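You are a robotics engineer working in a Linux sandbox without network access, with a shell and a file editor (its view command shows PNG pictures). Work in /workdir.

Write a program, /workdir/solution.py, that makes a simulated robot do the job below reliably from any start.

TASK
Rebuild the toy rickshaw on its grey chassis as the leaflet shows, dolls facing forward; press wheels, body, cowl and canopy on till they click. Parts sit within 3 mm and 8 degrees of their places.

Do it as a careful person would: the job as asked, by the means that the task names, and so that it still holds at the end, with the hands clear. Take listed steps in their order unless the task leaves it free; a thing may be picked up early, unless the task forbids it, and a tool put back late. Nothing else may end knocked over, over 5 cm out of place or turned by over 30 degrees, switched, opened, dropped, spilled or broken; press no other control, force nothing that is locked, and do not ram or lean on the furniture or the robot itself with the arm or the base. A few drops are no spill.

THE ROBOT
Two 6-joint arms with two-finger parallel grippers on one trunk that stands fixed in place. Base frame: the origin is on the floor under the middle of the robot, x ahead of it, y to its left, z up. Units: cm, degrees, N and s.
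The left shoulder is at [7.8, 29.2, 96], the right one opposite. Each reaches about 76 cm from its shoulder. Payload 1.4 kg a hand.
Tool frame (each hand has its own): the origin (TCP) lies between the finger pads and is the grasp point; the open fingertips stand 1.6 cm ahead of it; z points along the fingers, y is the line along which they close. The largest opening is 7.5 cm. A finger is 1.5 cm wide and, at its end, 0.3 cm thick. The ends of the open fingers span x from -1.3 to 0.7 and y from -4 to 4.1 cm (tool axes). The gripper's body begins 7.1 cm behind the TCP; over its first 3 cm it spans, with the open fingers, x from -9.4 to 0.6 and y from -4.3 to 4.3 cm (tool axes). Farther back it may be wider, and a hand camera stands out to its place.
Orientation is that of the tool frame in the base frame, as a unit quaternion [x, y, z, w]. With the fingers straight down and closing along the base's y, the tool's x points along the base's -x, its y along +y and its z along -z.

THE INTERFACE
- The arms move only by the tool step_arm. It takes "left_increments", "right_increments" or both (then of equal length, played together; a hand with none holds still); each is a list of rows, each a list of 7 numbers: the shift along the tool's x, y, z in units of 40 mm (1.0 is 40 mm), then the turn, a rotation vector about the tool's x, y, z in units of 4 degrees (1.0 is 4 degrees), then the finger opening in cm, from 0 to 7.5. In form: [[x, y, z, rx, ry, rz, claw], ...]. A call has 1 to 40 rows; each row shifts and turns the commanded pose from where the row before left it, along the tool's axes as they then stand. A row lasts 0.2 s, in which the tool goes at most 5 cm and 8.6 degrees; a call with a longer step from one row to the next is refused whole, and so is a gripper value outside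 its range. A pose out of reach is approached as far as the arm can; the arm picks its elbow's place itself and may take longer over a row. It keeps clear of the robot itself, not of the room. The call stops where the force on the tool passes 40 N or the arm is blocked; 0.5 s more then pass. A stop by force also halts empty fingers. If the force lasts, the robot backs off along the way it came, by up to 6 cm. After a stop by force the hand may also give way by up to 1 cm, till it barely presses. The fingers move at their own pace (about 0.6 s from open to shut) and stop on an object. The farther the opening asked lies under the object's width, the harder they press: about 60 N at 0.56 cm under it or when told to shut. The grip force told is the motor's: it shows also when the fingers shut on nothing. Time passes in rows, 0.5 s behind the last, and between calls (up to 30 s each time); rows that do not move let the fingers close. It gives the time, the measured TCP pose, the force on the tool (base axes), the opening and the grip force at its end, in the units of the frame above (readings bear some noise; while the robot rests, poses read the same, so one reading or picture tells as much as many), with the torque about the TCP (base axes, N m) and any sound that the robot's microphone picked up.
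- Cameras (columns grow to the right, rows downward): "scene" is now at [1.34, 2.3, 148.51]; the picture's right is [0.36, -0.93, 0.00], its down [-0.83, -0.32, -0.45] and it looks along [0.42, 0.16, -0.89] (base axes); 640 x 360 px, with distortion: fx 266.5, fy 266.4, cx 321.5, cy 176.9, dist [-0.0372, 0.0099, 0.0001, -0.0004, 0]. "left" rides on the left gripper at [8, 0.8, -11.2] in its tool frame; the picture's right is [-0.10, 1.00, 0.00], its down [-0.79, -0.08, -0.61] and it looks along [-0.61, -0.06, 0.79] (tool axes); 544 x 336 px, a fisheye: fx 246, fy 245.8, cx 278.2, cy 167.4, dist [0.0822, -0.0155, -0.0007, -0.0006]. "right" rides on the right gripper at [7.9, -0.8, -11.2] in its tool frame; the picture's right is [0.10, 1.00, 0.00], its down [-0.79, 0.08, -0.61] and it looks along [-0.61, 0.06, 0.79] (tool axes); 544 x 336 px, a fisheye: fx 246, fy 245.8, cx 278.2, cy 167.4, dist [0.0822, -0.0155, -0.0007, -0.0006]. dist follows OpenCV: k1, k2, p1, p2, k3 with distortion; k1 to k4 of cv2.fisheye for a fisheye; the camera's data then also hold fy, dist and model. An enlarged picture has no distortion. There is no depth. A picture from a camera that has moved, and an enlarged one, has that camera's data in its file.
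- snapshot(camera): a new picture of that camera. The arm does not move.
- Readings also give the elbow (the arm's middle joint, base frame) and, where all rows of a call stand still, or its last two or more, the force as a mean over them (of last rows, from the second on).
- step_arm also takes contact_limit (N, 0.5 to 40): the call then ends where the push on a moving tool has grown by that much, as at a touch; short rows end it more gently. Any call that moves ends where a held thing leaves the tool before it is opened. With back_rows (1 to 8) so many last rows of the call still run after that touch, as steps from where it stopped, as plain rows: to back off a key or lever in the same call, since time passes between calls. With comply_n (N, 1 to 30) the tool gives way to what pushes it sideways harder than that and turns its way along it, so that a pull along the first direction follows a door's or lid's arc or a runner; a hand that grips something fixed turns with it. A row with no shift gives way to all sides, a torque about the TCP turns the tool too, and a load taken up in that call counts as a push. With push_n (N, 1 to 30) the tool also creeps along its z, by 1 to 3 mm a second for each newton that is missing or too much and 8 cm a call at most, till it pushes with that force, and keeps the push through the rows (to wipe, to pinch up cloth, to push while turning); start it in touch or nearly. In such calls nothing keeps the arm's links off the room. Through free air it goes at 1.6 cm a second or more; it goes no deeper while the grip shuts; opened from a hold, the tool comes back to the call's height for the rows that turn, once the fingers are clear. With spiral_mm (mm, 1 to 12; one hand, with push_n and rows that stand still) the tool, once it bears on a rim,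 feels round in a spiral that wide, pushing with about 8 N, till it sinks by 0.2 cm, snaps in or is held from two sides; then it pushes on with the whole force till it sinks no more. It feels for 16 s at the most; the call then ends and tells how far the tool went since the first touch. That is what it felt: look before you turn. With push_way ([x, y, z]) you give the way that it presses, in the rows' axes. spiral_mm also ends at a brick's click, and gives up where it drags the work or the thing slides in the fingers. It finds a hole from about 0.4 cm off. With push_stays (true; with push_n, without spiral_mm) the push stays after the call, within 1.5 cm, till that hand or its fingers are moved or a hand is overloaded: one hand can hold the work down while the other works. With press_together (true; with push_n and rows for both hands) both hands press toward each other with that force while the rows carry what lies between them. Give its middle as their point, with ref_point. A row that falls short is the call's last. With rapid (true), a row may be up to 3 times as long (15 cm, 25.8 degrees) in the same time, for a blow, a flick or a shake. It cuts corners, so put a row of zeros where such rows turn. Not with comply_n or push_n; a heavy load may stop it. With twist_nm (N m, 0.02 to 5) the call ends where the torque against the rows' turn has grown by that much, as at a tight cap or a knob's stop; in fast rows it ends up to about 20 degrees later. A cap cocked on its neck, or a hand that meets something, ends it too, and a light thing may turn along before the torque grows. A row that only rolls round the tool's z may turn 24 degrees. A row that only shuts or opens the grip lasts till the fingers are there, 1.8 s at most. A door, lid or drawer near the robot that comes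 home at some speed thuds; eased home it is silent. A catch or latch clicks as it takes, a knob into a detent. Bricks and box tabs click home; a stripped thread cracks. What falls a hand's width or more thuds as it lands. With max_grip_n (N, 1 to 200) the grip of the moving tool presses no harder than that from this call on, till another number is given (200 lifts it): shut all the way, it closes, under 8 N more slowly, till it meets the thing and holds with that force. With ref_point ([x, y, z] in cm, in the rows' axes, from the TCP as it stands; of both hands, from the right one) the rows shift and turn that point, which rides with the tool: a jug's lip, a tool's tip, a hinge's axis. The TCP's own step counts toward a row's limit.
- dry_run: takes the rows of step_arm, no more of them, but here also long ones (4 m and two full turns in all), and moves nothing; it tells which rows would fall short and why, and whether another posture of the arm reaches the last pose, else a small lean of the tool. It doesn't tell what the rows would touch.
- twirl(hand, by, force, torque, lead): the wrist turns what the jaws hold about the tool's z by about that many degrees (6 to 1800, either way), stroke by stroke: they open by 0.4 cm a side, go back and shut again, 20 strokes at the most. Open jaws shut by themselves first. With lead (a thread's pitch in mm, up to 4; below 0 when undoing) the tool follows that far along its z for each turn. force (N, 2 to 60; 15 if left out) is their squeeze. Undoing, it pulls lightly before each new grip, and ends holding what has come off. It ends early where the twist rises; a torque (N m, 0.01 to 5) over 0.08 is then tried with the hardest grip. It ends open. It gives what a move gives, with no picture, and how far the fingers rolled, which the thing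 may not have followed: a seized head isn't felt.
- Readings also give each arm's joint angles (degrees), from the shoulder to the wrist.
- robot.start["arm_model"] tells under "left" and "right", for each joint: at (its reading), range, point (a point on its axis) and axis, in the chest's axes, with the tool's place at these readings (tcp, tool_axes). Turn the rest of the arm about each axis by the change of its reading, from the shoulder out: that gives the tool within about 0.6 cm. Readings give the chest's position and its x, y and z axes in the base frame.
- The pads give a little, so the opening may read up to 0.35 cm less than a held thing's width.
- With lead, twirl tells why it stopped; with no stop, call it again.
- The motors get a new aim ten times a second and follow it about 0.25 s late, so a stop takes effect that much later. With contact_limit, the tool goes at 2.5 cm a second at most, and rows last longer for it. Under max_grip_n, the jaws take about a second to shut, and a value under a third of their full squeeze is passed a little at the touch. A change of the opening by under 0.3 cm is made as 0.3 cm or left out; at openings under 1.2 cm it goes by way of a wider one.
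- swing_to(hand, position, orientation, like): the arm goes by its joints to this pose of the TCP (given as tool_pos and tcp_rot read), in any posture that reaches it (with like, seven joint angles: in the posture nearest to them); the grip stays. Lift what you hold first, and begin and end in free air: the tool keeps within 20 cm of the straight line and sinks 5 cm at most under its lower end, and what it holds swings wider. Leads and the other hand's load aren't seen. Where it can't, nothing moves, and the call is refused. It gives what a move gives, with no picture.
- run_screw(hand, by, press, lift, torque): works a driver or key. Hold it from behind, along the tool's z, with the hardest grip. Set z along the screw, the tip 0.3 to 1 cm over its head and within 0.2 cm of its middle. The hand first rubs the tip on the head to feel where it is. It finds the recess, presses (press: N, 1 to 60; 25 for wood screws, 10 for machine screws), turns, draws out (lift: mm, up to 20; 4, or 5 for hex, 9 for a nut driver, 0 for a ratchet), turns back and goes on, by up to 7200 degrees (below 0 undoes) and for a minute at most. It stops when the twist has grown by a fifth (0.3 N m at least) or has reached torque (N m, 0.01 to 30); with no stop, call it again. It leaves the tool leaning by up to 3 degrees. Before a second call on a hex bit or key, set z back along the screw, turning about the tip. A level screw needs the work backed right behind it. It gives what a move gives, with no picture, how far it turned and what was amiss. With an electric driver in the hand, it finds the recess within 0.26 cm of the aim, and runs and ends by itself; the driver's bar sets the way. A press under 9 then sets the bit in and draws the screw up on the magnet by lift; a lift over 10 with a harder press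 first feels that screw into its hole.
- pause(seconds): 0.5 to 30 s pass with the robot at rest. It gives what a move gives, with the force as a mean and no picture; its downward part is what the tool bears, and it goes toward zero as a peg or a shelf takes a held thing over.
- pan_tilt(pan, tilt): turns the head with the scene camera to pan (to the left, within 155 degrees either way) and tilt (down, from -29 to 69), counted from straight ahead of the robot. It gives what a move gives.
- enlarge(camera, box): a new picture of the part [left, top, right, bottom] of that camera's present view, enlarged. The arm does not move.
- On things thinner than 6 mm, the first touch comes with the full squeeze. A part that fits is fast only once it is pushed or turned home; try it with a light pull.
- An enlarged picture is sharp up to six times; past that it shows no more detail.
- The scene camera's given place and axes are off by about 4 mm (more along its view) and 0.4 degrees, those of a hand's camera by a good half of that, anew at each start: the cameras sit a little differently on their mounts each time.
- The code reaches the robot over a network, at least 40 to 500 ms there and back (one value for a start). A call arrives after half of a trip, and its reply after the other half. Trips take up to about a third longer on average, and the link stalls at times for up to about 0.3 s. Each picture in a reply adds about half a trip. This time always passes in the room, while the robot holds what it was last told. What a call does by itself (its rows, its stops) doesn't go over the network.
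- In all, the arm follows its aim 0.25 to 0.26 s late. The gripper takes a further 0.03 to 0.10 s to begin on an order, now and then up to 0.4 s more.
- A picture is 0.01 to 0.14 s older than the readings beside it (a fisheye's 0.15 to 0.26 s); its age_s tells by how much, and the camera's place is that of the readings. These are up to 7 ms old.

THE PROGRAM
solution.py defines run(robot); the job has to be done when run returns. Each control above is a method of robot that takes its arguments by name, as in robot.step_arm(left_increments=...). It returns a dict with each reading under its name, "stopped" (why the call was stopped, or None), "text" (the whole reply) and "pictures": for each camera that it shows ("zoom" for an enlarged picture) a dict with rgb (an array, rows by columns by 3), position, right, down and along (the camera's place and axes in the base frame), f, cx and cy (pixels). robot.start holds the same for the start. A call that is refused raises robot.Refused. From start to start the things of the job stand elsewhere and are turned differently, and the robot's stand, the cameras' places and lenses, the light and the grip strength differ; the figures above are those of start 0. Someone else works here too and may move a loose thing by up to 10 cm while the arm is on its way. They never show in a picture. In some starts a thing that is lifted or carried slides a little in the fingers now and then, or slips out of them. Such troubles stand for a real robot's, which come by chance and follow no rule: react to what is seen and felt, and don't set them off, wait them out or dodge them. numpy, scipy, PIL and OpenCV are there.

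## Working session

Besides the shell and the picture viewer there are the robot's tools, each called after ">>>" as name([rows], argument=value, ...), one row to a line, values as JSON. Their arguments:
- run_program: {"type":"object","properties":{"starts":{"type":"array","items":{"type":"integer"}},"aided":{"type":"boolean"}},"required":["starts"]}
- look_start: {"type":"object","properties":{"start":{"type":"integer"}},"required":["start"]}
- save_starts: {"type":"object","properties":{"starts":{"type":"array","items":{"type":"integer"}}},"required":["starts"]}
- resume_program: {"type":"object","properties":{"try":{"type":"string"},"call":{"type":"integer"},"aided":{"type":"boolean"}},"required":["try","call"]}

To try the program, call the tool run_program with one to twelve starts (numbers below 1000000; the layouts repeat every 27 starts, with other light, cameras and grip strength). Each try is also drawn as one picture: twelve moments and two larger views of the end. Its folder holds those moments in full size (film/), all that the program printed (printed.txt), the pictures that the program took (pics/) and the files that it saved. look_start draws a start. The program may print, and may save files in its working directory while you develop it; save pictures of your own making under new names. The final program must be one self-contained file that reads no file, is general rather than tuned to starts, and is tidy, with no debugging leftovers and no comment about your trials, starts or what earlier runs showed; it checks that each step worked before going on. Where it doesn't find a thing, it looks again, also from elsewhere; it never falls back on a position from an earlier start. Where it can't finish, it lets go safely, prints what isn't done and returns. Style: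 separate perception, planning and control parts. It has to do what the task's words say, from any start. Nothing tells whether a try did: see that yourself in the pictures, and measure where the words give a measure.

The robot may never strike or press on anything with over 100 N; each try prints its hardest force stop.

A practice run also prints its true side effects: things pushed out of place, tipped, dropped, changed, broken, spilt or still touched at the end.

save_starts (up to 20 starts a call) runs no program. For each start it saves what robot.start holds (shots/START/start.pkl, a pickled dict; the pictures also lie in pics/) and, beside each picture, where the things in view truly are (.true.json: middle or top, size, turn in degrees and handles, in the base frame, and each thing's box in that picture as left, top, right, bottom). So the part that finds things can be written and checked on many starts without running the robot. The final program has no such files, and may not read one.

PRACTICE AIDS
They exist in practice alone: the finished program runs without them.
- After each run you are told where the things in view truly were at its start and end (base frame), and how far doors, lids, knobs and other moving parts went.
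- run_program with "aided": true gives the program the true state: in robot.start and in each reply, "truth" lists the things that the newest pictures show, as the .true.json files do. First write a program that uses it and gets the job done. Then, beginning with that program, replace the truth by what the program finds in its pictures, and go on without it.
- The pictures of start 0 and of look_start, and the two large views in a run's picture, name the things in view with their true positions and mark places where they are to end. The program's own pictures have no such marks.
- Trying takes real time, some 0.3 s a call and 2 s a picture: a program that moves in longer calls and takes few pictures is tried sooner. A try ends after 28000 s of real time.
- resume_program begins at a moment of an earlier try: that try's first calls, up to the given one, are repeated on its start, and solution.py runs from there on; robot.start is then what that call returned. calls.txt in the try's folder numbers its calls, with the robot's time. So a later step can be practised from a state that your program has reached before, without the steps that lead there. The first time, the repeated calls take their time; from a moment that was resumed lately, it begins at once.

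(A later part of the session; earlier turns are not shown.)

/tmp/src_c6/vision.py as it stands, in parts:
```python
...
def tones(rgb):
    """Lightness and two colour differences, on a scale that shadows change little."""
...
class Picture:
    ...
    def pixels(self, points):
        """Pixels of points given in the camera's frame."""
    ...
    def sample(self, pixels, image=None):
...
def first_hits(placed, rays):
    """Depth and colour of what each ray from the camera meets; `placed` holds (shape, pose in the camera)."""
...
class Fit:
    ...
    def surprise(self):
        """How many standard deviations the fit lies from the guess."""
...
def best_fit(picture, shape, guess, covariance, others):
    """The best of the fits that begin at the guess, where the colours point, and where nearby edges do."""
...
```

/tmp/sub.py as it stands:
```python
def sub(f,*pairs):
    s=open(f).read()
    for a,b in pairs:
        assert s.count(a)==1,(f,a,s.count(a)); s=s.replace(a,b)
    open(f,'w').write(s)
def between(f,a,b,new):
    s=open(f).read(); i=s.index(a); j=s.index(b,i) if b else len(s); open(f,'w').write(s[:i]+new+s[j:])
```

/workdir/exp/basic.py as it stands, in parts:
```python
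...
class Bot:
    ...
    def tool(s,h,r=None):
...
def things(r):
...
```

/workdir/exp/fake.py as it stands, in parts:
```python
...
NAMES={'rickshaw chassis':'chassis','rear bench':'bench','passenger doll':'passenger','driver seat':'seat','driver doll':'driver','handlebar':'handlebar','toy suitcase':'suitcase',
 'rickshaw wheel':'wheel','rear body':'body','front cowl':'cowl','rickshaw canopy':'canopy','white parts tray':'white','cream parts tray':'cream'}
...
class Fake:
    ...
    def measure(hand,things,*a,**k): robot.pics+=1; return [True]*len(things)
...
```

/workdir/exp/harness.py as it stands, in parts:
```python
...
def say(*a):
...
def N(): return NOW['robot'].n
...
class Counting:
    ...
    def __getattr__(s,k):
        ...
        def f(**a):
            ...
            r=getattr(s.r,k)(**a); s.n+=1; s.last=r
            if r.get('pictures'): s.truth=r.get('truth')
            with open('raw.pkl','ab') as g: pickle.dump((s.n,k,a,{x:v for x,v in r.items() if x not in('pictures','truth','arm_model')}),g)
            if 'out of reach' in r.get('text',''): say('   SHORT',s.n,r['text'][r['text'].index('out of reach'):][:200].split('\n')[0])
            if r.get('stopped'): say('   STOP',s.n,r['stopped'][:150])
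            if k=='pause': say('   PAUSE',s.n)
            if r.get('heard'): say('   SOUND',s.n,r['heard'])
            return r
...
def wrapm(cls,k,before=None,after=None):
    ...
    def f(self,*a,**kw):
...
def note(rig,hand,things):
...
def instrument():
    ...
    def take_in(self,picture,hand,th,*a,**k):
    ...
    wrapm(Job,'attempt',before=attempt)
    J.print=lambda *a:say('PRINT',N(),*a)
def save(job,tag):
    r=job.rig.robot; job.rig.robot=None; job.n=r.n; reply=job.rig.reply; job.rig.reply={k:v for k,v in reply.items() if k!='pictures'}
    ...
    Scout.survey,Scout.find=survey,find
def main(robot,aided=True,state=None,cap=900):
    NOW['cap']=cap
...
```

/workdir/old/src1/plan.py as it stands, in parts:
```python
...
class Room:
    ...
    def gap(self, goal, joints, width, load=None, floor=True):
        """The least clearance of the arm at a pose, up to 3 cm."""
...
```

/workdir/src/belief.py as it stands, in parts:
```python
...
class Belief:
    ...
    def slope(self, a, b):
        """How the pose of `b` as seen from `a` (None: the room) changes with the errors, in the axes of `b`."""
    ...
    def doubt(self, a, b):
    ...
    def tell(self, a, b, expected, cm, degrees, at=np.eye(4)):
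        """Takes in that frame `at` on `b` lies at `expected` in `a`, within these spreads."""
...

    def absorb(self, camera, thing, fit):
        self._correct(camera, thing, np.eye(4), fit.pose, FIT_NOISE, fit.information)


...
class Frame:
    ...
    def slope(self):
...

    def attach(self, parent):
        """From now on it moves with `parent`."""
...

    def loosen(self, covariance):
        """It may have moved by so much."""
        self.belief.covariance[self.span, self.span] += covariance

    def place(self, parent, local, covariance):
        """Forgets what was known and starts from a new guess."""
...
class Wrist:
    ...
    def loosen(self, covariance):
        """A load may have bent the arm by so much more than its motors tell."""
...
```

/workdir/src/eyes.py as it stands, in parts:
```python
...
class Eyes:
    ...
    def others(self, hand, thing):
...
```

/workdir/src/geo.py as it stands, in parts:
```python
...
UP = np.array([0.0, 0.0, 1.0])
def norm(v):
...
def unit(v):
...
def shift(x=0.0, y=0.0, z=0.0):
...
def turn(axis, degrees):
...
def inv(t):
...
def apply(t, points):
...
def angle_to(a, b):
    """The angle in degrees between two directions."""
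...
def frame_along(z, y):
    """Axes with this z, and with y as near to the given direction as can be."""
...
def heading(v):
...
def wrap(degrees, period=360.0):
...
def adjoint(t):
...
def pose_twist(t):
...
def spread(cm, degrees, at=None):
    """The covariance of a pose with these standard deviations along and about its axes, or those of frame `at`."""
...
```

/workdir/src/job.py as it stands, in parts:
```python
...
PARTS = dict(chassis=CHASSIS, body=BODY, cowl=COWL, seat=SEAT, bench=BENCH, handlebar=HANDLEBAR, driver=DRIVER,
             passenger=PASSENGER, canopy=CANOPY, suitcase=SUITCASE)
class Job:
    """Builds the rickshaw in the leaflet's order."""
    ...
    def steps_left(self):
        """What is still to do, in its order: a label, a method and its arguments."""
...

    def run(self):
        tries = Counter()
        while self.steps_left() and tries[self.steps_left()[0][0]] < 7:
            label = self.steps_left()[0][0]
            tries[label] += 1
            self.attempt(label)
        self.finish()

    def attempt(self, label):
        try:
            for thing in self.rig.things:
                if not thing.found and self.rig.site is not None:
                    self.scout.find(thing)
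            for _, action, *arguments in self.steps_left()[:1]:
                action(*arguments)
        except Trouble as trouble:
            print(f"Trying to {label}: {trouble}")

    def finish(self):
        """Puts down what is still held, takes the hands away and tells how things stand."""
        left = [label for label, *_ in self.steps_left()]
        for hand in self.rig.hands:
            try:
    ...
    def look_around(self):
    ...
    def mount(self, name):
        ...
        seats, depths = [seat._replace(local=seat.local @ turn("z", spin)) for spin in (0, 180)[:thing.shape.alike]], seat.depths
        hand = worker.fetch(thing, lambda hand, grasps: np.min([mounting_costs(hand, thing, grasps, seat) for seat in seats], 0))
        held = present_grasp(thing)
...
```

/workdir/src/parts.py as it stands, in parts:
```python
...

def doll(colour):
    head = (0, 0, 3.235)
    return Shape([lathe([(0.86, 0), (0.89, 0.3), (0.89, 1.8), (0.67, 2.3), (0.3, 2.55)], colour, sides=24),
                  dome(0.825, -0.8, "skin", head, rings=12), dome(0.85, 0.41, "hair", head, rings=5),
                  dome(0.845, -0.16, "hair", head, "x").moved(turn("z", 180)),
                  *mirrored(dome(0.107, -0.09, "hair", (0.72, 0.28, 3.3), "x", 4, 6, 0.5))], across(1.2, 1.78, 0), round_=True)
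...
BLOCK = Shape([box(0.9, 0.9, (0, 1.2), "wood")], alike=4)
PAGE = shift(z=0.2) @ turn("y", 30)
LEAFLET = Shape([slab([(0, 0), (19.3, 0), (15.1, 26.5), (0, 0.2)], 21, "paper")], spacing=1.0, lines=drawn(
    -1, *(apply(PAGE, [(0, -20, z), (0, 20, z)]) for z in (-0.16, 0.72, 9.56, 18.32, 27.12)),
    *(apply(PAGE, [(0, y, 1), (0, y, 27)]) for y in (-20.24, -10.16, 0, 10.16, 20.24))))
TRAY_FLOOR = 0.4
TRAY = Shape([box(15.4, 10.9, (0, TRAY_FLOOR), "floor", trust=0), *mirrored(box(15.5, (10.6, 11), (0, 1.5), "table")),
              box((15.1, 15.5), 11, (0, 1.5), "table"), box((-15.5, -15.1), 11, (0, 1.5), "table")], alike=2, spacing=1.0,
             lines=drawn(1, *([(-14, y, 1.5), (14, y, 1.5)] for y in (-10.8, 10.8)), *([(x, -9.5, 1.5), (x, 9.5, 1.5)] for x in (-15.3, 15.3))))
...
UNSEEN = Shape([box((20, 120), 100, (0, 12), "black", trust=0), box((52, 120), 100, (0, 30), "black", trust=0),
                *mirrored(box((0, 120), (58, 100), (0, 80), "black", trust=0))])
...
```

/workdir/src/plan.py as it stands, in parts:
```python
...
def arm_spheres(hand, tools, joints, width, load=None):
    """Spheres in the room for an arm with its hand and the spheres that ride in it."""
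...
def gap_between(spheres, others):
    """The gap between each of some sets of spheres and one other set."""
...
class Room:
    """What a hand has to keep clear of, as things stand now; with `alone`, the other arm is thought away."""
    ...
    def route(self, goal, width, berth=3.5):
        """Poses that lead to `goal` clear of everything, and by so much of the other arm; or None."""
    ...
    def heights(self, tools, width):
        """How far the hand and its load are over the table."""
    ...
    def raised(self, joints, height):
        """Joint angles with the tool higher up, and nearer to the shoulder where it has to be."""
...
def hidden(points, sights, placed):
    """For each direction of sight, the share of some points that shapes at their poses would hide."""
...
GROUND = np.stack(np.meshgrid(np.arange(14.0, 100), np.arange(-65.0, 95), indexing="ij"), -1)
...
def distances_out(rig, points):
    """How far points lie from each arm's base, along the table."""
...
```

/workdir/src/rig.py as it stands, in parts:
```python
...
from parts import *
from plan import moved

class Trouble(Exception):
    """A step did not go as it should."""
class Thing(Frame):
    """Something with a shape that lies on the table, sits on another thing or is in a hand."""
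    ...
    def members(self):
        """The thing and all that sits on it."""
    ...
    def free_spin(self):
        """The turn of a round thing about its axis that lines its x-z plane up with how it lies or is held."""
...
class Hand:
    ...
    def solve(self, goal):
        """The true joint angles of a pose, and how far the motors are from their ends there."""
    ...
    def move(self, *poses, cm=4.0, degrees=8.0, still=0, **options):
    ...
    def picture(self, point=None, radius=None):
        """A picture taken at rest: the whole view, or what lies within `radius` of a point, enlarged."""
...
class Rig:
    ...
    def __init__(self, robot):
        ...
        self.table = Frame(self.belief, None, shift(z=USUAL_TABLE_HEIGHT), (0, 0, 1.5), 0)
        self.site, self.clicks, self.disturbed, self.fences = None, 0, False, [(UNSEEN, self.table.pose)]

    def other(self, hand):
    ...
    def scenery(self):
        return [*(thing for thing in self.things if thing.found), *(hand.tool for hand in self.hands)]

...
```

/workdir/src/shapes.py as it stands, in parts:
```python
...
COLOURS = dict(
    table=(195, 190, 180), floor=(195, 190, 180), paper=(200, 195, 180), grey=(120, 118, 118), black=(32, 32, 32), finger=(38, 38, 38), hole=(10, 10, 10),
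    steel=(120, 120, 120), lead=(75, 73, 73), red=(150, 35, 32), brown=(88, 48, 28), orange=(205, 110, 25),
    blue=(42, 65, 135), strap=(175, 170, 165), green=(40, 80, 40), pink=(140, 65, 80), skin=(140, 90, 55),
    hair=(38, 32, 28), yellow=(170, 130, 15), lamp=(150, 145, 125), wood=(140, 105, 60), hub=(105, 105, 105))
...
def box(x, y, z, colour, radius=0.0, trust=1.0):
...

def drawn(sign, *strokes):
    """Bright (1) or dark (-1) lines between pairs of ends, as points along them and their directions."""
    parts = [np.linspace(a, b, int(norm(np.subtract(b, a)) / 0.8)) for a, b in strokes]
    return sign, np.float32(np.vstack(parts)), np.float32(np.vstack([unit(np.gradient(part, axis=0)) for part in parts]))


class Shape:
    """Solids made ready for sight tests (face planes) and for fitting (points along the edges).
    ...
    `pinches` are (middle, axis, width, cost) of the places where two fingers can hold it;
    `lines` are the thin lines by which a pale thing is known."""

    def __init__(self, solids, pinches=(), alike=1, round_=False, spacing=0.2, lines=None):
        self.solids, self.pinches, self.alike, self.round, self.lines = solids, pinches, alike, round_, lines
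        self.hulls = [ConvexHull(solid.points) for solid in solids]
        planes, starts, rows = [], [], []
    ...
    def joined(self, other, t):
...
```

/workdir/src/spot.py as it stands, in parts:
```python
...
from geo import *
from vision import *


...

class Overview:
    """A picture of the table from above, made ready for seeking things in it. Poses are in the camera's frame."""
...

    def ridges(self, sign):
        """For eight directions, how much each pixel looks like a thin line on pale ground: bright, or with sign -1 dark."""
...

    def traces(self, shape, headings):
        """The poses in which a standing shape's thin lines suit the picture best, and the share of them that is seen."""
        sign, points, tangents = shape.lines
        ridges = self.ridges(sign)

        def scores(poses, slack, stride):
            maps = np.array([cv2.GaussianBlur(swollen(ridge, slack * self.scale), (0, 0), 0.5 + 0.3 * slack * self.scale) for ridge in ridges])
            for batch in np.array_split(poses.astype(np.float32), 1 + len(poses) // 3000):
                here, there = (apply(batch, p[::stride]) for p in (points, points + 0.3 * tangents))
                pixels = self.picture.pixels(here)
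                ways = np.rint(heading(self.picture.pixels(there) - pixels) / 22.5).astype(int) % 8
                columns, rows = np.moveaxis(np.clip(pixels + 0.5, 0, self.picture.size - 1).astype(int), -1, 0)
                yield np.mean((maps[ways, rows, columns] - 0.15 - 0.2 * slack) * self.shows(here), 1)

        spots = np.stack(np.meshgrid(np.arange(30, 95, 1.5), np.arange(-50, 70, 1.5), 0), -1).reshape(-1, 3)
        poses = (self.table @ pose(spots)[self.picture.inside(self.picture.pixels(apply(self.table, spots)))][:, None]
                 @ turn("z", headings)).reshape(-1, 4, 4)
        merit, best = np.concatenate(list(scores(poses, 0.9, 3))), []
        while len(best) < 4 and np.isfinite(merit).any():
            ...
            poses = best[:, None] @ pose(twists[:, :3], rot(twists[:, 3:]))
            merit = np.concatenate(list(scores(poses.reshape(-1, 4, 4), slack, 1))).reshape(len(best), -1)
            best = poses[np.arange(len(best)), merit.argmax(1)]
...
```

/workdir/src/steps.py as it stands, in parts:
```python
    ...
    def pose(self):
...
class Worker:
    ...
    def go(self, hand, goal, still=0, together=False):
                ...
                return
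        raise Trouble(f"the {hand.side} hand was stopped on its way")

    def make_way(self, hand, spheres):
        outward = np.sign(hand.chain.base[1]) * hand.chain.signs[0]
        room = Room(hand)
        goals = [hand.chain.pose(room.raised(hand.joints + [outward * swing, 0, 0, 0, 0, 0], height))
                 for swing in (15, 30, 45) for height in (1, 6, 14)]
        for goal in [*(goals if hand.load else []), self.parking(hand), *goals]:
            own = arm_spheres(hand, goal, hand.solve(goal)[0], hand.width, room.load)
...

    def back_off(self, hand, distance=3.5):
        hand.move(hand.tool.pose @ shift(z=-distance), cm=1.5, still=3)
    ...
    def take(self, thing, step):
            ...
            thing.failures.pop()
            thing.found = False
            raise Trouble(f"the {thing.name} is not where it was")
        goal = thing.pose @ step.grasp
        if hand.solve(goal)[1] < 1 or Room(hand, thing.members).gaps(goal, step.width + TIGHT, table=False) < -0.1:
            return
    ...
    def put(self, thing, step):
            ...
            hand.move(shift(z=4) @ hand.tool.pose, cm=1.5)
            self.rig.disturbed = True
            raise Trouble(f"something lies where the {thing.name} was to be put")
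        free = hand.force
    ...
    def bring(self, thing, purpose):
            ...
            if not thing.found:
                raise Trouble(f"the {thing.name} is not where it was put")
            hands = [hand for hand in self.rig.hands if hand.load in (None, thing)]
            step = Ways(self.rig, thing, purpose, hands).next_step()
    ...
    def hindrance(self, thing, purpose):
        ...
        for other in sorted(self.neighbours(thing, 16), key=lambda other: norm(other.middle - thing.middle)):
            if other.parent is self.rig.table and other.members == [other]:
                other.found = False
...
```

View /tmp/a.png

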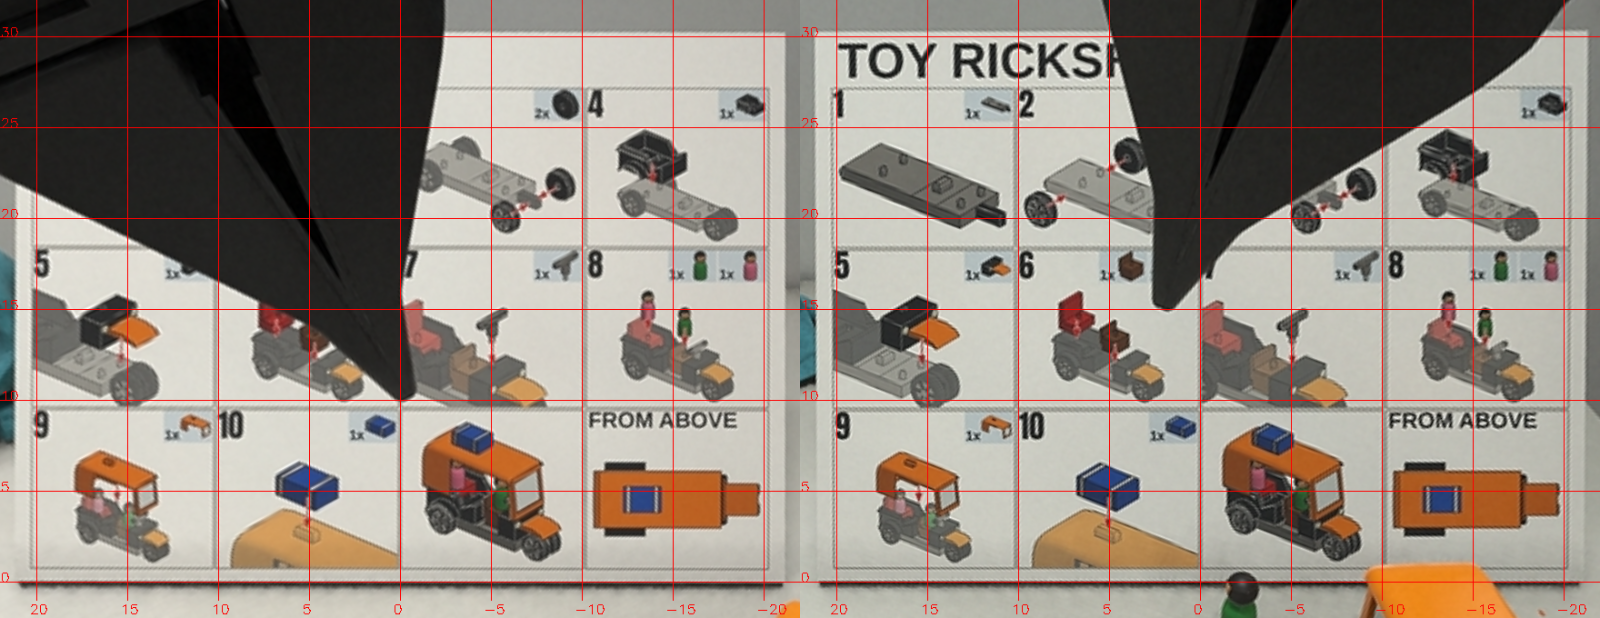

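```bash
cd /workdir; cat > /tmp/e.py <<'E'
exec(open('/tmp/sub.py').read())
between('/workdir/src/shapes.py','def drawn(','class Shape:','''def drawn(sign, *strokes):
    """Bright (1) or dark (-1) lines between pairs of ends, as points along them and their directions."""
    parts = [np.linspace(a, b, int(norm(np.subtract(b, a)) / 1.5)) for a, b in strokes]
    return sign, np.float32(np.vstack(parts)), np.float32(np.vstack([unit(np.gradient(part, axis=0)) for part in parts]))


''')
sub('/workdir/src/shapes.py',('''    `lines` are the thin lines by which a pale thing is known."""''','''    a pale thing is known by its thin `lines`, and by its `prints`: for some colours, the points that have it."""'''),
('spacing=0.2, lines=None):','spacing=0.2, lines=None, prints=()):'),
('''        self.solids, self.pinches, self.alike, self.round, self.lines = solids, pinches, alike, round_, lines
''','''        self.solids, self.pinches, self.alike, self.round = solids, pinches, alike, round_
        self.lines, self.prints = lines, prints
'''))
sub('/workdir/src/parts.py',('''for y in (-20.24, -10.16, 0, 10.16, 20.24))))
''','''for y in (-20.24, -10.16, 0, 10.16, 20.24))),
    prints=[(colour, apply(PAGE, [(0, y, z) for y, z in spots])) for colour, spots in (
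        ("blue", [(5.1, 5.4), (-3.9, 7.9), (-13.3, 4.5), (1.1, 8.6)]),
        ("orange", [(15.6, 6.4), (-5.8, 6.8), (-1.9, 6), (-7.6, 3), (-11.3, 4.5), (-16, 4.5), (-19, 4.6), (14.7, 13.7)]),
        ("black", [(16.3, 14.3), (-13.5, 23.3), (-2.5, 3.6), (8.7, 20.2), (3.8, 23.4), (-8.8, 21.8)]))])
'''))
between('/workdir/src/spot.py','    def traces(','        spots = np.stack(','''    def traces(self, shape, headings):
        """The poses in which a standing shape's lines and prints suit the picture best, with the share that is seen."""
        sign, points, tangents = shape.lines
        layers = [*self.ridges(sign), *(np.float32(resemblance(self.tones, [COLOURS[colour]])[..., 0]) for colour, _ in shape.prints)]

        def scores(poses, slack):
            maps = np.array([cv2.GaussianBlur(swollen(layer, slack * self.scale), (0, 0), 0.5 + 0.3 * slack * self.scale) for layer in layers])

            def support(here, layer):
                columns, rows = np.moveaxis(np.clip(self.picture.pixels(here) + 0.5, 0, self.picture.size - 1).astype(int), -1, 0)
                return np.mean((maps[layer, rows, columns] - 0.12 - 0.1 * slack) * self.shows(here), 1)

            for batch in np.array_split(poses.astype(np.float32), 1 + len(poses) // 3000):
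                here, there = (apply(batch, p) for p in (points, points + 0.3 * tangents))
                ways = np.rint(heading(self.picture.pixels(there) - self.picture.pixels(here)) / 22.5).astype(int) % 8
                yield support(here, ways) + sum(support(apply(batch, spots), 8 + n) / 3 for n, (_, spots) in enumerate(shape.prints))

''')
sub('/workdir/src/spot.py',('scores(poses, 0.9, 3)','scores(poses, 0.9)'),('slack, 1))).reshape','slack))).reshape'))
E
python /tmp/e.py; (python /tmp/t2.py 0 1 2 3 4 5 6 7 8 >/tmp/o1 & python /tmp/t2.py 9 10 11 12 13 14 15 16 > /tmp/o2; wait); cat /tmp/o1 /tmp/o2
```

```text
0 | 1: 0.47[1 1 1 2] 0.12[2 -4 0 1] | 5: 0.65[1 1 1 4] 0.16 | 7: 0.17[0 -1 -0 -2] 0.12 | 9: 0.33[3 2 0 1] 0.11[4 1 -1 18] 3s
1 | 1: 0.36 0.10 | 5: 0.30 0.21 | 7: 0.08 0.05 | 9: 0.05 0.03 2s
2 | 1: 0.39[-1 0 -0 1] 0.18 | 5: 0.84[0 -0 -1 1] 0.13 | 7: 0.08 0.07 | 9: 0.51[1 1 1 2] 0.14[2 -4 0 1] 3s
3 | 1: 0.41 0.22 | 5: 0.68 0.43 | 7: 0.03 0.01 | 9: 0.13 0.11 3s
4 | 1: 0.60[-0 -1 -1 -5] 0.18 | 5: 0.64[-0 -0 -1 -4] 0.15[2 0 -2 -13] | 7: 0.10[0 -1 1 -1] 0.05 | 9: 0.25[-2 -2 -1 -6] 0.13[1 -4 -1 11] 2s
5 | 1: 0.49[0 1 0 2] 0.15[5 1 -1 -14] | 5: 0.79[0 0 0 1] 0.48[-2 -0 1 8] | 7: 0.07 0.04 | 9: 0.36[1 1 1 3] 0.12 3s
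6 | 1: 0.61[-1 1 -1 4] 0.15[-1 -4 -0 4] | 5: 0.66[-1 -1 -1 4] 0.19 | 7: 0.13[2 -1 -1 -2] 0.08 | 9: 0.23[0 1 0 2] 0.17[4 1 -1 12] 3s
7 | 1: 0.56[-1 0 -1 7] 0.12[-1 -3 -0 7] | 5: 0.60[-1 -2 0 11] 0.49[-1 -2 -0 14] | 7: 0.02 0.01 | 9: 0.12[0 2 0 -1] 0.10[-3 3 0 -9] 2s
8 | 1: 0.39[-2 -1 -1 4] 0.13 | 5: 0.71[-1 -2 -0 1] 0.36[0 -3 -1 12] | 7: 0.09 0.09 | 9: 0.15[1 -2 -1 3] 0.14[-2 -1 -0 -5] 2s
9 | 1: 0.52[1 1 1 1] 0.10[2 -4 0 -0] | 5: 0.77[1 1 1 0] 0.11 | 7: 0.05 0.04[1 5 -1 2] | 9: 0.12[2 2 0 2] 0.10 2s
10 | 1: 0.55[-0 -1 -1 -2] 0.11[-1 3 1 -3] | 5: 0.63[-1 -0 -0 -4] 0.15[0 -2 -1 9] | 7: 0.10 0.08 | 9: 0.29[-1 -1 -1 -3] 0.15[-4 -1 -0 -8] 2s
11 | 1: 0.69[-0 0 -1 3] 0.14 | 5: 0.73[-0 -1 -1 1] 0.48[-1 -1 -0 5] | 7: 0.06 0.04 | 9: 0.06 0.06[-1 2 0 1] 3s
12 | 1: 0.35[1 2 -0 4] 0.15[1 -3 1 5] | 5: 0.64[1 1 1 5] 0.14[-1 -1 0 28] | 7: 0.14[1 0 -0 5] 0.09 | 9: 0.06 0.02 2s
13 | 1: 0.58[-0 1 -0 1] 0.14[-0 -4 0 0] | 5: 0.85[-0 1 -0 2] 0.36[-3 -0 1 11] | 7: 0.04 0.03 | 9: 0.16[1 1 -0 3] 0.14[-2 1 1 -5] 2s
14 | 1: 0.36[3 -1 1 -5] 0.12 | 5: 0.48[2 2 2 -7] 0.39[1 1 2 1] | 7: 0.04 0.03 | 9: 0.12[-0 1 1 -6] 0.10[3 0 0 3] 3s
15 | 1: 0.49[-1 0 -1 0] 0.07 | 5: 0.67[-1 -0 -1 -2] 0.31[-3 -2 0 4] | 7: 0.04 0.03 | 9: 0.36[-1 -1 -1 0] 0.10[1 -2 -1 21] 2s
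16 | 1: 0.52[-0 1 0 2] 0.10 | 5: 0.83[0 0 -0 1] 0.17 | 7: 0.08 0.07[1 3 -0 -2] | 9: 0.16[1 1 -1 3] 0.10[5 0 -0 18] 2s
```

```bash
cd /workdir; cat > src/scout.py <<'E'
import functools
import numpy as np
from scipy.ndimage import gaussian_filter
from geo import *
from spot import *
from steps import *


class Finder:
    """Goes through one overview of a hand: checks the known things in it and seeks the lost ones."""

    def __init__(self, eyes, hand, point):
        self.rig, self.eyes, self.hand = eyes.rig, eyes, hand
        self.view = Overview(hand.picture(point, 0.62 * norm(point - hand.camera.pose[:3, 3])), *self.expected())

    def expected(self, but=()):
        """The table, and the things whose places are well known, as the camera should see them."""
        seen = inv(self.hand.camera.pose)
        return seen @ self.rig.table.pose, [(thing.shape, seen @ thing.pose) for thing in self.rig.scenery if thing not in but
                                            and self.vagueness(thing) < 0.6 + thing.shape.reach / 20]

    def vagueness(self, thing):
        return np.sqrt(np.linalg.eigvalsh(self.rig.belief.doubt(self.hand.camera, thing)[:3, :3])[-1])

    def go_through(self):
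        loose = sorted((thing for thing in self.rig.things if not thing.holder and thing.shape.lines is None),
                       key=lambda thing: -thing.shape.reach)
        traced = self.trace(LEAFLET, np.arange(-40, 41, 4), 0.27), self.trace(TRAY, np.arange(0, 180, 5), 0.3)
        for thing in loose:
            if thing.found and thing.parent is self.rig.table:
                self.check(thing)
        for thing in loose:
            if not thing.found:
                self.seek(thing)
        if not traced[1]:
            self.trace(TRAY, np.arange(0, 180, 5), 0.3)
        self.view.update(*self.expected())

    def trace(self, shape, headings, least):
        """Finds the leaflet or the trays; tells whether one was seen."""
        rig, camera, left = self.rig, self.hand.camera, [thing for thing in self.rig.things if thing.shape is shape]
        self.view.update(*self.expected(left))
        taken = []
        for merit, t in self.view.traces(shape, headings):
            if merit < least or not left or any(norm((t - other)[:3, 3]) < 22 for other in taken):
                continue
            taken.append(t)
            thing = min(left, key=lambda thing: norm((thing.pose - camera.pose @ t)[:3, 3]) if thing.found else 22)
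            left.remove(thing)
            t = shape.nearest_alike(t, inv(camera.pose) @ thing.pose)
            noise = np.sqrt(0.5 / merit) * np.array([(0.3, 0.3, 0.5), (1.5, 1.5, 1)])
            if thing.found and rig.belief.surprise(camera, thing, t, *noise) < 5:
                rig.belief.tell(camera, thing, t, *noise)
            elif not thing.found or merit > 1.3 * least:
                self.enter(thing, t, spread(*noise))
                settle(rig, thing)
        return bool(taken)

    def enter(self, thing, t, covariance):
        thing.place(self.hand.camera, t, covariance)
        thing.attach(self.rig.table)
        thing.found = True

    def is_near(self, thing, points):
        """Which points on the table may be where a thing was last seen."""
        return norm((points - apply(thing.local, thing.shape.middle))[:, :2]) < 1.5 + 3 * self.vagueness(thing)

    def twins(self, thing):
        return [other for other in self.rig.things if other.shape is thing.shape and other is not thing and other.found
                and not other.holder]

    def check(self, thing):
        self.view.update(*self.expected(thing.members))
        if self.view.shows(apply(inv(self.hand.camera.pose) @ thing.pose, thing.shape.skin[:, :3])).mean() < 0.8:
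            return
        if self.vagueness(thing) < 0.6:
            thing.found = self.eyes.measure(self.hand, [thing])[0] is not False
        elif not self.twins(thing):
            fit = self.recognise(thing, functools.partial(self.is_near, thing))
            if fit:
                fit.pose = thing.shape.nearest_alike(fit.pose, inv(self.hand.camera.pose) @ thing.pose)
                if self.rig.belief.surprise(self.hand.camera, thing, fit.pose, 0.4, 4) < 4:
                    self.rig.belief.absorb(self.hand.camera, thing, fit)
                else:
                    thing.found = False

    def seek(self, thing):
        def likely(points):
            taken = [self.is_near(twin, points) for twin in self.twins(thing)]
            return (distances_out(self.rig, points).min(0) < 70) & (points[:, 0] > 15) & ~np.any(taken, 0)

        self.view.update(*self.expected())
        fit = self.recognise(thing, likely)
        if fit:
            self.enter(thing, fit.pose, spread(2, 20))
            self.rig.belief.absorb(self.hand.camera, thing, fit)
            settle(self.rig, thing)

    def recognise(self, thing, likely):
        """Enlarges the places that look most like a thing with all that sits on it; gives the fit that proves it there."""
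        shape = functools.reduce(lambda whole, part: whole.joined(part.shape, inv(thing.pose) @ part.pose), thing.members[1:], thing.shape)
        view, camera = self.view, self.hand.camera
        for guesses in sorted((view.guesses(shape, ray) for ray in view.spots(shape, likely, 8)), key=lambda g: -g[0][0])[:3]:
            merit, t = guesses[0]
            if merit > 0.27 and view.shows(apply(t, shape.skin[:, :3])).mean() > 0.65:
                picture = self.hand.picture(apply(camera.pose @ t, shape.middle), shape.reach + 2)
                fit = view.proof(picture, shape, guesses, self.rig.belief.doubt(camera, self.rig.table))
                if fit:
                    return fit
        return None


def settle(rig, thing):
    """Takes in that a thing lies flat on the table or in a tray, if it looks so."""
    trays = [tray for tray in rig.things if tray.shape is TRAY and tray.found]
    beyond = min((np.max(np.abs(apply(inv(tray.pose) @ thing.pose, thing.shape.corners)[:, :2]) - TRAY.high[:2], 1) for tray in trays),
                 key=np.min, default=np.ones(1))
    if thing.shape.lines is not None or beyond.min() > 0 and len(trays) == 2:
        height, cm, degrees = 0, 0.03, 0.5
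    elif beyond.max() < 0:
        height, cm, degrees = TRAY_FLOOR, 0.03, 0.5
    else:
        height, cm, degrees = TRAY_FLOOR / 2 + 0.4 * (beyond.min() < 0), 0.35, 3
    foot = max((thing.free_spin() @ inv(rest) for rest, _ in thing.shape.rests), key=lambda foot: (thing.local @ foot)[2, 2])
    now = thing.local @ foot
    flat = shift(*now[:2, 3], height) @ turn("z", heading(now[:3, 0]))
    if thing.shape.lines is not None or rig.belief.surprise(rig.table, thing, flat, (30, 30, 0.15 + cm), (1 + degrees, 1 + degrees, 90), foot) < 3.5:
        rig.belief.tell(rig.table, thing, flat, (30, 30, cm), (degrees, degrees, 90), foot)


class Scout:
    """Chooses where the hands look, till everything is found."""

    def __init__(self, rig, eyes, worker):
        self.rig, self.eyes, self.worker = rig, eyes, worker
        for name, shape in (("leaflet", LEAFLET), ("tray", TRAY), ("tray", TRAY), ("block", BLOCK)):
            Thing(rig, name, shape)
        self.looks = []

    @property
    def lost(self):
        return [thing for thing in self.rig.things if not thing.found and thing.shape is not BLOCK]

    def survey(self):
        """Finds the things and the table's extent. Both hands look at the middle, so that they agree on it."""
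        rig = self.rig
        self.search()
        found = [thing for thing in rig.things if thing.found and thing.shape is not LEAFLET]
        if not found:
            raise Trouble("nothing is found on the table")
        brinks = []
        for hand in rig.hands:
            points = np.vstack([apply(thing.local, thing.shape.corners) for thing in found])
            finder = self.look(hand, np.r_[(points.min(0) + points.max(0))[:2] / 2 - (4, 0), rig.level], lambda sights: 0)
            brinks.append(finder and Overview(hand.picture(), *finder.expected()).brink(points))
        rig.ground, rig.fences = bounds(rig, points, [brink for brink in brinks if brink is not None])
        self.search()

    def search(self, thorough=False):
        """Looks where lost things are likeliest, from ever other sides; if thorough, at the whole table."""
        rig, unseen = self.rig, np.ones(GROUND.shape[:2])
        for tray in rig.things:
            if tray.shape is TRAY and any(thing.parent and norm(thing.middle - tray.middle) < 17 for thing in self.lost):
                tray.found = False
        sought = set(self.lost)
        for count in range(10):
            wanted = [thing for thing in self.lost if thing.shape.pinches or count < 5]
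            if not wanted and not (thorough and np.mean(unseen[rig.ground > 0]) > 0.25 and count < 5):
                break
            ground = np.dstack([GROUND, np.full(unseen.shape, rig.level + 1)])
            screens = [(thing.shape, thing.pose) for thing in rig.scenery if isinstance(thing, Thing) and not thing.holder]
            odds = unseen * lying_odds(rig, wanted, ground, screens)
            point = ground[np.unravel_index(gaussian_filter(odds, 7, mode="constant").argmax(), odds.shape)]
            nearby = odds * np.exp(-(norm(ground - point) / 12) ** 2) * np.random.default_rng(0).uniform(size=odds.shape)
            spots = ground.reshape(-1, 3)[np.argsort(-nearby, None)[:24]]
            for hand in sorted(rig.hands, key=lambda hand: norm((point - hand.chain.base)[:2]) + 25 * bool(hand.load)):
                finder = self.look(hand, point, lambda sights: 8 * hidden(spots, sights, screens) if screens else 0)
                if finder:
                    unseen[finder.view.shows(apply(inv(hand.camera.pose), ground), 25)] *= 0.05
                    break
            unseen[norm(ground - point) < 10] *= 0.7
            sought.update(self.lost)
        for thing in sought:
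            if thing.found:
                settle(rig, thing)
            for part in thing.members[1:] if not thing.found else ():
                part.found = False

    def look(self, hand, point, wish):
        """Looks down on a point from a new side and goes through what is seen; gives None if the hand can't get there."""
        worker, mate = self.worker, self.rig.other(hand)
        for each in self.rig.hands:
            worker.rise(each)
        column = np.array([(*point[:2], point[2] + height, 14) for height in (10, 25, 40)])
        if gap_between(Room(hand).mate, column) < 2:
            worker.make_way(mate, column)
        if not hand.load:
            hand.claw = 0
        if not worker.view(hand, point, lambda sights: 12 * (1 + sights[:, 2]) + wish(sights) + self.staleness(point, sights), (44, 38, 50, 30)):
            return None
        self.looks.append((point, unit(point - hand.camera.pose[:3, 3])))
        finder = Finder(self.eyes, hand, point)
        finder.go_through()
        return finder

    def staleness(self, point, sights):
        """What it costs to look at a point as it has been looked at lately."""
        return sum(3 * np.exp(-(norm(point - earlier) / 10) ** 2 - (angle_to(sights, sight) / 22) ** 2) for earlier, sight in self.looks[-8:])

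    def face(self, doll):
        """Finds which way a doll faces: from its sides, and best from its front."""
        rig, merits, spins = self.rig, 0, turn("z", np.arange(0, 360, 4))
        hand = min(rig.hands, key=lambda hand: norm(doll.middle - hand.chain.base) + 25 * bool(hand.load))
        screens = [(thing.shape, thing.pose) for thing in rig.scenery if isinstance(thing, Thing) and thing is not doll]
        self.worker.make_way(rig.other(hand), np.array([(*doll.middle, 20)]))
        for count in range(3):
            head = apply(doll.pose, HEAD)
            if not self.worker.view(hand, head, lambda sights: 12 * (sights[:, 2] + 0.45) ** 2 + 12 * hidden(head[None], sights, screens)
                                    + 3 * count * (sights @ doll.pose[:3, 0]) + self.staleness(head, sights)):
                continue
            self.looks.append((head, unit(head - hand.camera.pose[:3, 3])))
            picture = hand.picture(doll.middle, 4)
            doll.loosen(spread(0, (0, 0, 15)))
            if not self.eyes.take_in(picture, hand, doll):
                doll.found = False
                raise Trouble(f"the {doll.name} is not where it was")
            merits += facing(picture, doll.shape, inv(hand.camera.pose) @ doll.pose @ spins, self.eyes.others(hand, doll))
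            doll.reframe(spins[merits.argmax()])
            merits = np.roll(merits, -merits.argmax())
            doll.loosen(spread(0, (0, 0, 5)))
            self.eyes.take_in(picture, hand, doll)
            if count and self.looks[-1][1] @ doll.pose[:3, 0] < -0.4:
                break
E
cat >> src/plan.py <<'E'


def lying_odds(rig, lost, ground, placed):
    """How likely it is for each point of the ground that one of some lost things lies there."""
    odds = (0.05 if 0 < len(lost) < 3 else 0.6) * (rig.ground > -2) * (distances_out(rig, ground).min(0) < 58)
    for thing in lost:
        if thing.parent is not None:
            odds += 2 * np.exp(-0.5 * (norm(ground - thing.middle * [1, 1, 0] - rig.level * UP) / 9) ** 2)
    balls = np.dstack([ground, np.zeros(odds.shape)])[:, :, None]
    for shape, t in placed:
        odds += (shape is TRAY) * np.all(np.abs(apply(inv(t), ground)[..., :2]) < TRAY.high[:2] + 5, -1)
    for shape, t in placed:
        odds *= shape.gap(t, balls) > 0
    return odds


def bounds(rig, points, brinks):
    """From points that are known to be over the table, and its front edge if that was seen: a chart of how far inside
    its edge each point of the ground is at least, and fences before what may stand beside and behind."""
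    frame = max(brinks, key=lambda brink: -apply(inv(brink), points.mean(0))[0], default=np.eye(4))
    low, high = (function(apply(inv(frame), points)[:, :2], 0) for function in (np.min, np.max))
    low[0] = min(low[0], 2.5) if brinks else low[0]
    ground = (GROUND - frame[:2, 3]) @ frame[:2, :2]
    left, right, back = max(points[:, 1].max() + 9, 58), min(points[:, 1].min() - 9, -58), points[:, 0].max() + 12
    fences = [shift(y=left) @ turn("z", 90), shift(y=right) @ turn("z", -90), shift(back, 0, -68)]
    return np.minimum(ground - low, high - ground).min(-1) + 1.5, [(WALL, rig.table.pose @ fence) for fence in fences]
E
cat > /tmp/e.py <<'E'
exec(open('/tmp/sub.py').read())
sub('/workdir/src/spot.py',('''    def ridges(self, sign):''','''    def proof(self, picture, shape, guesses, doubt):
        """Fits guesses in a sharper picture; gives the best fit if it is good. `doubt` is that of the table's pose."""
        fits = []
        for merit, t in guesses[:5]:
            if merit > 0.6 * guesses[0][0]:
                middle = apply(t, shape.middle)
                level, sight = (inv(t) @ pose(middle, axes) for axes in (self.table[:3, :3], frame_along(middle, (0, 1, 0))))
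                lever = adjoint(inv(t @ level) @ self.table)
                unsure, aside = np.sqrt(np.diag(lever @ doubt @ lever.T)), 0.1 + 0.04 * shape.reach
                covariance = spread((aside, aside, 0.35 + 1.2 * unsure[2]), 0, sight) + spread(0, (2.5, 2.5, 8) + np.degrees(unsure[3:]) * (1, 1, 0), level)
                fit = best_fit(picture, shape, t, covariance, self.known)
                fits.append((fit.merit + 0.3 * merit, fit))
        fit = max(fits, key=lambda entry: entry[0])[1]
        return fit if fit.merit > 0.7 and fit.extent > 2.5 * shape.reach else None

    def ridges(self, sign):'''),
('''class Overview:''','''def facing(picture, shape, poses, others):
    """For some turns of a doll about its axis, how well its skin and hair lie where the picture shows them."""
    head, steps = apply(poses[0], HEAD), np.linspace(-0.75, 0.75, 30)
    axes, disc = frame_along(head, (0, 1, 0)), np.array([(a, b, 0) for a in steps for b in steps if np.hypot(a, b) < 0.75])
    rays = unit(head + disc @ axes.T)
    rays = rays[first_hits(others, rays)[0] > norm(head)]
    white = np.median(picture.tones[picture.tones[..., 0] >= np.percentile(picture.tones[..., 0], 80)], 0)
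    warmth = (picture.sample(picture.pixels(rays)[None])[0] - white) @ (0, 1, -1) if len(rays) else np.zeros(0)
    skin = [np.all(first_hits([(shape, t)], rays)[1] == COLOURS["skin"], 1) for t in poses]
    return skin @ np.clip((warmth - 0.22) / 0.12, -1, 1)


class Overview:'''),('from vision import *','from vision import *\nfrom parts import HEAD'))
sub('/workdir/src/parts.py',('''def doll(colour):
    head = (0, 0, 3.235)
''','''HEAD = (0, 0, 3.235)


def doll(colour):
'''),('"skin", head,','"skin", HEAD,'),('"hair", head, rings','"hair", HEAD, rings'),('"hair", head, "x"','"hair", HEAD, "x"'),
('MAST = ','WALL = Shape([box((0, 60), 150, (0, 80), "black", trust=0)])\nMAST = '))
between('/workdir/src/belief.py','    def attach(self, parent):','    def loosen(self, covariance):\n        """It may','''    def _restate(self, slope):
        change = np.eye(len(self.belief.covariance))
        change[self.span] = slope
        self.belief.covariance = change @ self.belief.covariance @ change.T

    def attach(self, parent):
        """From now on it moves with `parent`."""
        self._restate(self.belief.slope(parent, self))
        self.parent, self.local = parent, self.pose if parent is None else inv(parent.pose) @ self.pose

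    def reframe(self, t):
        """It has turned out to lie at `t` of where it was thought."""
        self._restate(adjoint(inv(t)) @ np.eye(len(self.belief.covariance))[self.span])
        self.local = self.local @ t

''')
sub('/workdir/src/belief.py',('''    def absorb(self''','''    def surprise(self, a, b, expected, cm, degrees, at=np.eye(4)):
        """By how many standard deviations such a tale differs from the belief."""
        lever, miss = adjoint(inv(at)), pose_twist(inv(b.pose @ at) @ a.pose @ expected)
        return np.sqrt(miss @ np.linalg.solve(lever @ self.doubt(a, b) @ lever.T + spread(cm, degrees), miss))

    def absorb(self'''))
sub('/workdir/src/rig.py',('''        self.site, self.clicks, self.disturbed, self.fences = None, 0, False, [(UNSEEN, self.table.pose)]
''','''        self.ground = np.minimum(GROUND[..., 0] - 32, 52 - np.abs(GROUND[..., 1]))
        self.site, self.clicks, self.disturbed, self.fences = None, 0, False, [(UNSEEN, self.table.pose)]
'''),('from plan import moved','from plan import moved, GROUND'),
('''        return [*(thing for thing in self.things if thing.found), *(hand.tool for hand in self.hands)]''',
'''        free = [thing for thing in self.things if thing.found and not isinstance(thing.parent, Thing)]
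        return [*(member for thing in free for member in thing.members), *(hand.tool for hand in self.hands)]'''))
sub('/workdir/src/steps.py',('''    def back_off(self''','''    def rise(self, hand, height=11):
        """Lifts a hand that is down among the things."""
        room = Room(hand)
        lack = height - room.heights(hand.tool.pose, hand.width)
        if lack > 1:
            hand.move(*(room.route(hand.chain.pose(room.raised(hand.joints, lack)), hand.width, 1.5) or [hand.tool.pose]))

    def back_off(self'''),
('''        room = Room(hand)
        goals = [''','''        room = Room(hand)
        if gap_between(arm_spheres(hand, hand.tool.pose, hand.joints, hand.width, room.load), spheres) > 8:
            return
        goals = ['''),
('''            thing.found = False

    def may_have''','''            thing.found = False
            raise Trouble(f"the {thing.name} is not where it was put")

    def may_have'''),
('''                raise Trouble(f"the {thing.name} is not where it was put")
            hands''','''                raise Trouble(f"the {thing.name} is not found")
            hands'''),
('and other.members == [other]:','and other.members == [other] and other.shape.pinches:'),
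('''        raise Trouble(f"the {hand.side} hand was stopped''','''        self.rig.disturbed = True
        raise Trouble(f"the {hand.side} hand was stopped'''))
sub('/workdir/src/scout.py',('''        column = np.array([(*point[:2], point[2] + height, 14) for height in (10, 25, 40)])
        if gap_between(Room(hand).mate, column) < 2:
            worker.make_way(mate, column)
''','''        worker.make_way(mate, np.array([(*point[:2], point[2] + height, 12) for height in (10, 25, 40)]))
'''),('(*doll.middle, 20)','(*doll.middle, 15)'))
between('/workdir/src/job.py','    def run(self):','    def finish(self):','''    def run(self):
        tries, smooth = Counter(), True
        while self.steps_left() and tries[self.steps_left()[0][0]] < 7:
            label = self.steps_left()[0][0]
            tries[label] += 1
            smooth = self.attempt(label, smooth, tries[label])
        self.finish()

    def attempt(self, label, smooth, count):
        """Does the next step, after a new look if the last one went wrong; tells whether this one went well."""
        try:
            if not smooth and self.rig.site is not None:
                thorough, self.rig.disturbed = self.rig.disturbed or count in (3, 5), False
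                self.scout.search(thorough)
            for _, action, *arguments in self.steps_left()[:1]:
                action(*arguments)
            return True
        except Trouble as trouble:
            print(f"Trying to {label}: {trouble}")
            return False

''')
sub('/workdir/src/job.py',('''        hand = worker.fetch(thing, lambda hand, grasps: np.min([mounting''','''        if thing.shape.round and thing.found and not thing.holder:
            self.scout.face(thing)
        hand = worker.fetch(thing, lambda hand, grasps: np.min([mounting'''))
E
python /tmp/e.py; cd src; python -c "import job"
```

```text
(no output)
```

```bash
cd /workdir; cat > /tmp/e.py <<'E'
exec(open('/tmp/sub.py').read())
sub('/workdir/src/steps.py',('''        if gap_between(arm_spheres(hand, hand.tool.pose, hand.joints, hand.width, room.load), spheres) > 8:
            return
''',''))
sub('/workdir/src/scout.py',('''        worker, mate = self.worker, self.rig.other(hand)
        for each in self.rig.hands:
            worker.rise(each)
        worker.make_way(mate, np.array([(*point[:2], point[2] + height, 12) for height in (10, 25, 40)]))
        if not hand.load:
            hand.claw = 0
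        if not worker.view(''','''        self.get_ready(hand, point)
        if not self.worker.view('''),
('''    def staleness(self''','''    def get_ready(self, hand, point):
        """Clears the room over a point for a hand, and shuts its fingers so that they hide less."""
        column = np.array([(*point[:2], point[2] + height, 12) for height in (10, 25, 40)])
        for each in self.rig.hands:
            self.worker.rise(each)
        if gap_between(Room(hand).mate, column) < 4:
            self.worker.make_way(self.rig.other(hand), column)
        hand.claw = 0

    def staleness(self'''),
('''        self.worker.make_way(rig.other(hand), np.array([(*doll.middle, 15)]))
''','''        self.get_ready(hand, doll.middle)
'''))
sub('/workdir/exp/harness.py',("            if r.get('pictures'): s.truth=r.get('truth')\n","""            if r.get('pictures'):
                s.truth=r.get('truth'); seen=NOW.setdefault('seen',{})
                for t in s.truth or []:
                    for key in [q for q in seen if q[0]==t['name'] and ('wheel' not in q[0] or norm(np.subtract(q[1],t['centre']))<2)]: del seen[key]
                    seen[t['name'],tuple(t['centre'])]=t
"""),
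("    J.print=lambda","""    import scout as C
    wrapm(C.Finder,'__init__',after=lambda s,r,eyes,hand,p:(say('  LOOK',N(),hand.side,p,'cpu',round(time.process_time())),note(s.rig,hand,[])))
    wrapm(C.Finder,'go_through',after=lambda s,r:say('   lost',*[t.name for t in s.rig.things if not t.found],'level',round(s.rig.level,2)))
    wrapm(C.Finder,'enter',after=lambda s,r,th,*a:say('    FOUND',N(),th.name,th.middle,'z',th.pose[:3,2]))
    wrapm(C.Finder,'recognise',before=lambda s,th,*a:NOW.update(sought=th.name))
    wrapm(C.Overview,'traces',after=lambda s,r,sh,*a:say('    trace','tray' if sh is TRAY else 'leaflet',*[f'{m:.2f}' for m,_ in r]))
    import spot as P
    bf=P.best_fit
    def best_fit(*a): r=bf(*a); NOW['proofs'].append(r); return r
    P.best_fit=best_fit
    wrapm(C.Overview,'proof',before=lambda *a:NOW.update(proofs=[]),after=lambda s,r,pic,sh,g,*a:say('    proof',N(),NOW['sought'],'OK' if r else 'no',*[f'{m:.2f}/{f.agreement:.2f}/{f.surprise:.0f}' for (m,_),f in zip(g,NOW['proofs'])],f"ext {NOW['proofs'][0].extent/sh.reach:.1f}"))
    wrapm(C.Scout,'search',after=lambda s,r,*a:compare(s.rig))
    wrapm(C.Scout,'face',after=lambda s,r,*a:compare(s.rig))
    bd=C.bounds
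    def bounds(rig,points,brinks): say('  BRINKS',*[(round(apply(b,(0,10-b[1,3],0))[0],1),heading(b[:3,0]).round(1)) for b in brinks]); return bd(rig,points,brinks)
    C.bounds=bounds
    J.print=lambda"""),
("def save(job,tag):","""def compare(rig):
    pairs=[]
    for th in rig.things:
        T=[t for t in NOW.get('seen',{}).values() if NAMES.get(t['name'])==th.name or th.name in('tray','leaflet') and th.name in t['name']]
        if th.found and T and not th.holder: pairs.append((th,min(T,key=lambda t:norm(t['centre']-th.middle))))
    good=[(apply(th.pose,PARTS.get(th.name,th.shape).middle),np.array(t['centre'])) for th,t in pairs if th.shape.pinches]
    if len(good)<3: return
    a,b=np.array(good).transpose(1,0,2); w=np.ones(len(a))
    for _ in range(8):
        ca,cb=np.average(a,0,w),np.average(b,0,w); ang=np.angle(np.sum(w*((b-cb)@[1,1j,0])*np.conj((a-ca)@[1,1j,0])),deg=True); M=pose(cb)@turn('z',ang)@pose(-ca); w=1/(.1+norm(apply(M,a)-b))**2
    out=[]
    for th,t in pairs:
        P=M@th.pose; e=apply(P,PARTS.get(th.name,th.shape).middle)-t['centre']; y=wrap(heading(P[:3,0])-t['yaw']-90*(th.name=='leaflet'),360/(th.shape.alike or 360000)); tl=angle_to(P[:3,2],UP)-t['tilt']
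        if t['tilt']>60: y=0
        if th.name=='leaflet': e[2]=0
        if norm(e)>.25 or abs(y)>2.5 or abs(tl)>2: out.append(f'{th.name} {e.round(1)} y{y:.0f} t{tl:.0f};')
    say('  COMPARE',N(),'map',(cb-ca).round(1),round(ang,1),*out,'LOST',*[t.name for t in rig.things if not t.found])
def survey_only(robot):
    import cv2; cv2.setNumThreads(1)
    instrument(); job=NOW['job']=Job(Counting(robot)); job.merged=[]
    try:
        job.look_around(); save(job,'surveyed')
        for n in('driver','passenger'): job.scout.face(job.parts[n])
    except Exception: say(traceback.format_exc())
    say('END',N(),job.rig.reply['clock'],round(time.process_time()))
def save(job,tag):"""),
("def main(robot,aided=True,","def main(robot,aided=False,"))
E
python /tmp/e.py; cat > solution.py <<'E'
import sys; sys.path.insert(0,'/workdir/exp'); import harness
def run(robot): harness.survey_only(robot)
E
cd src; python -c "import job"
```

```text
(no output)
```

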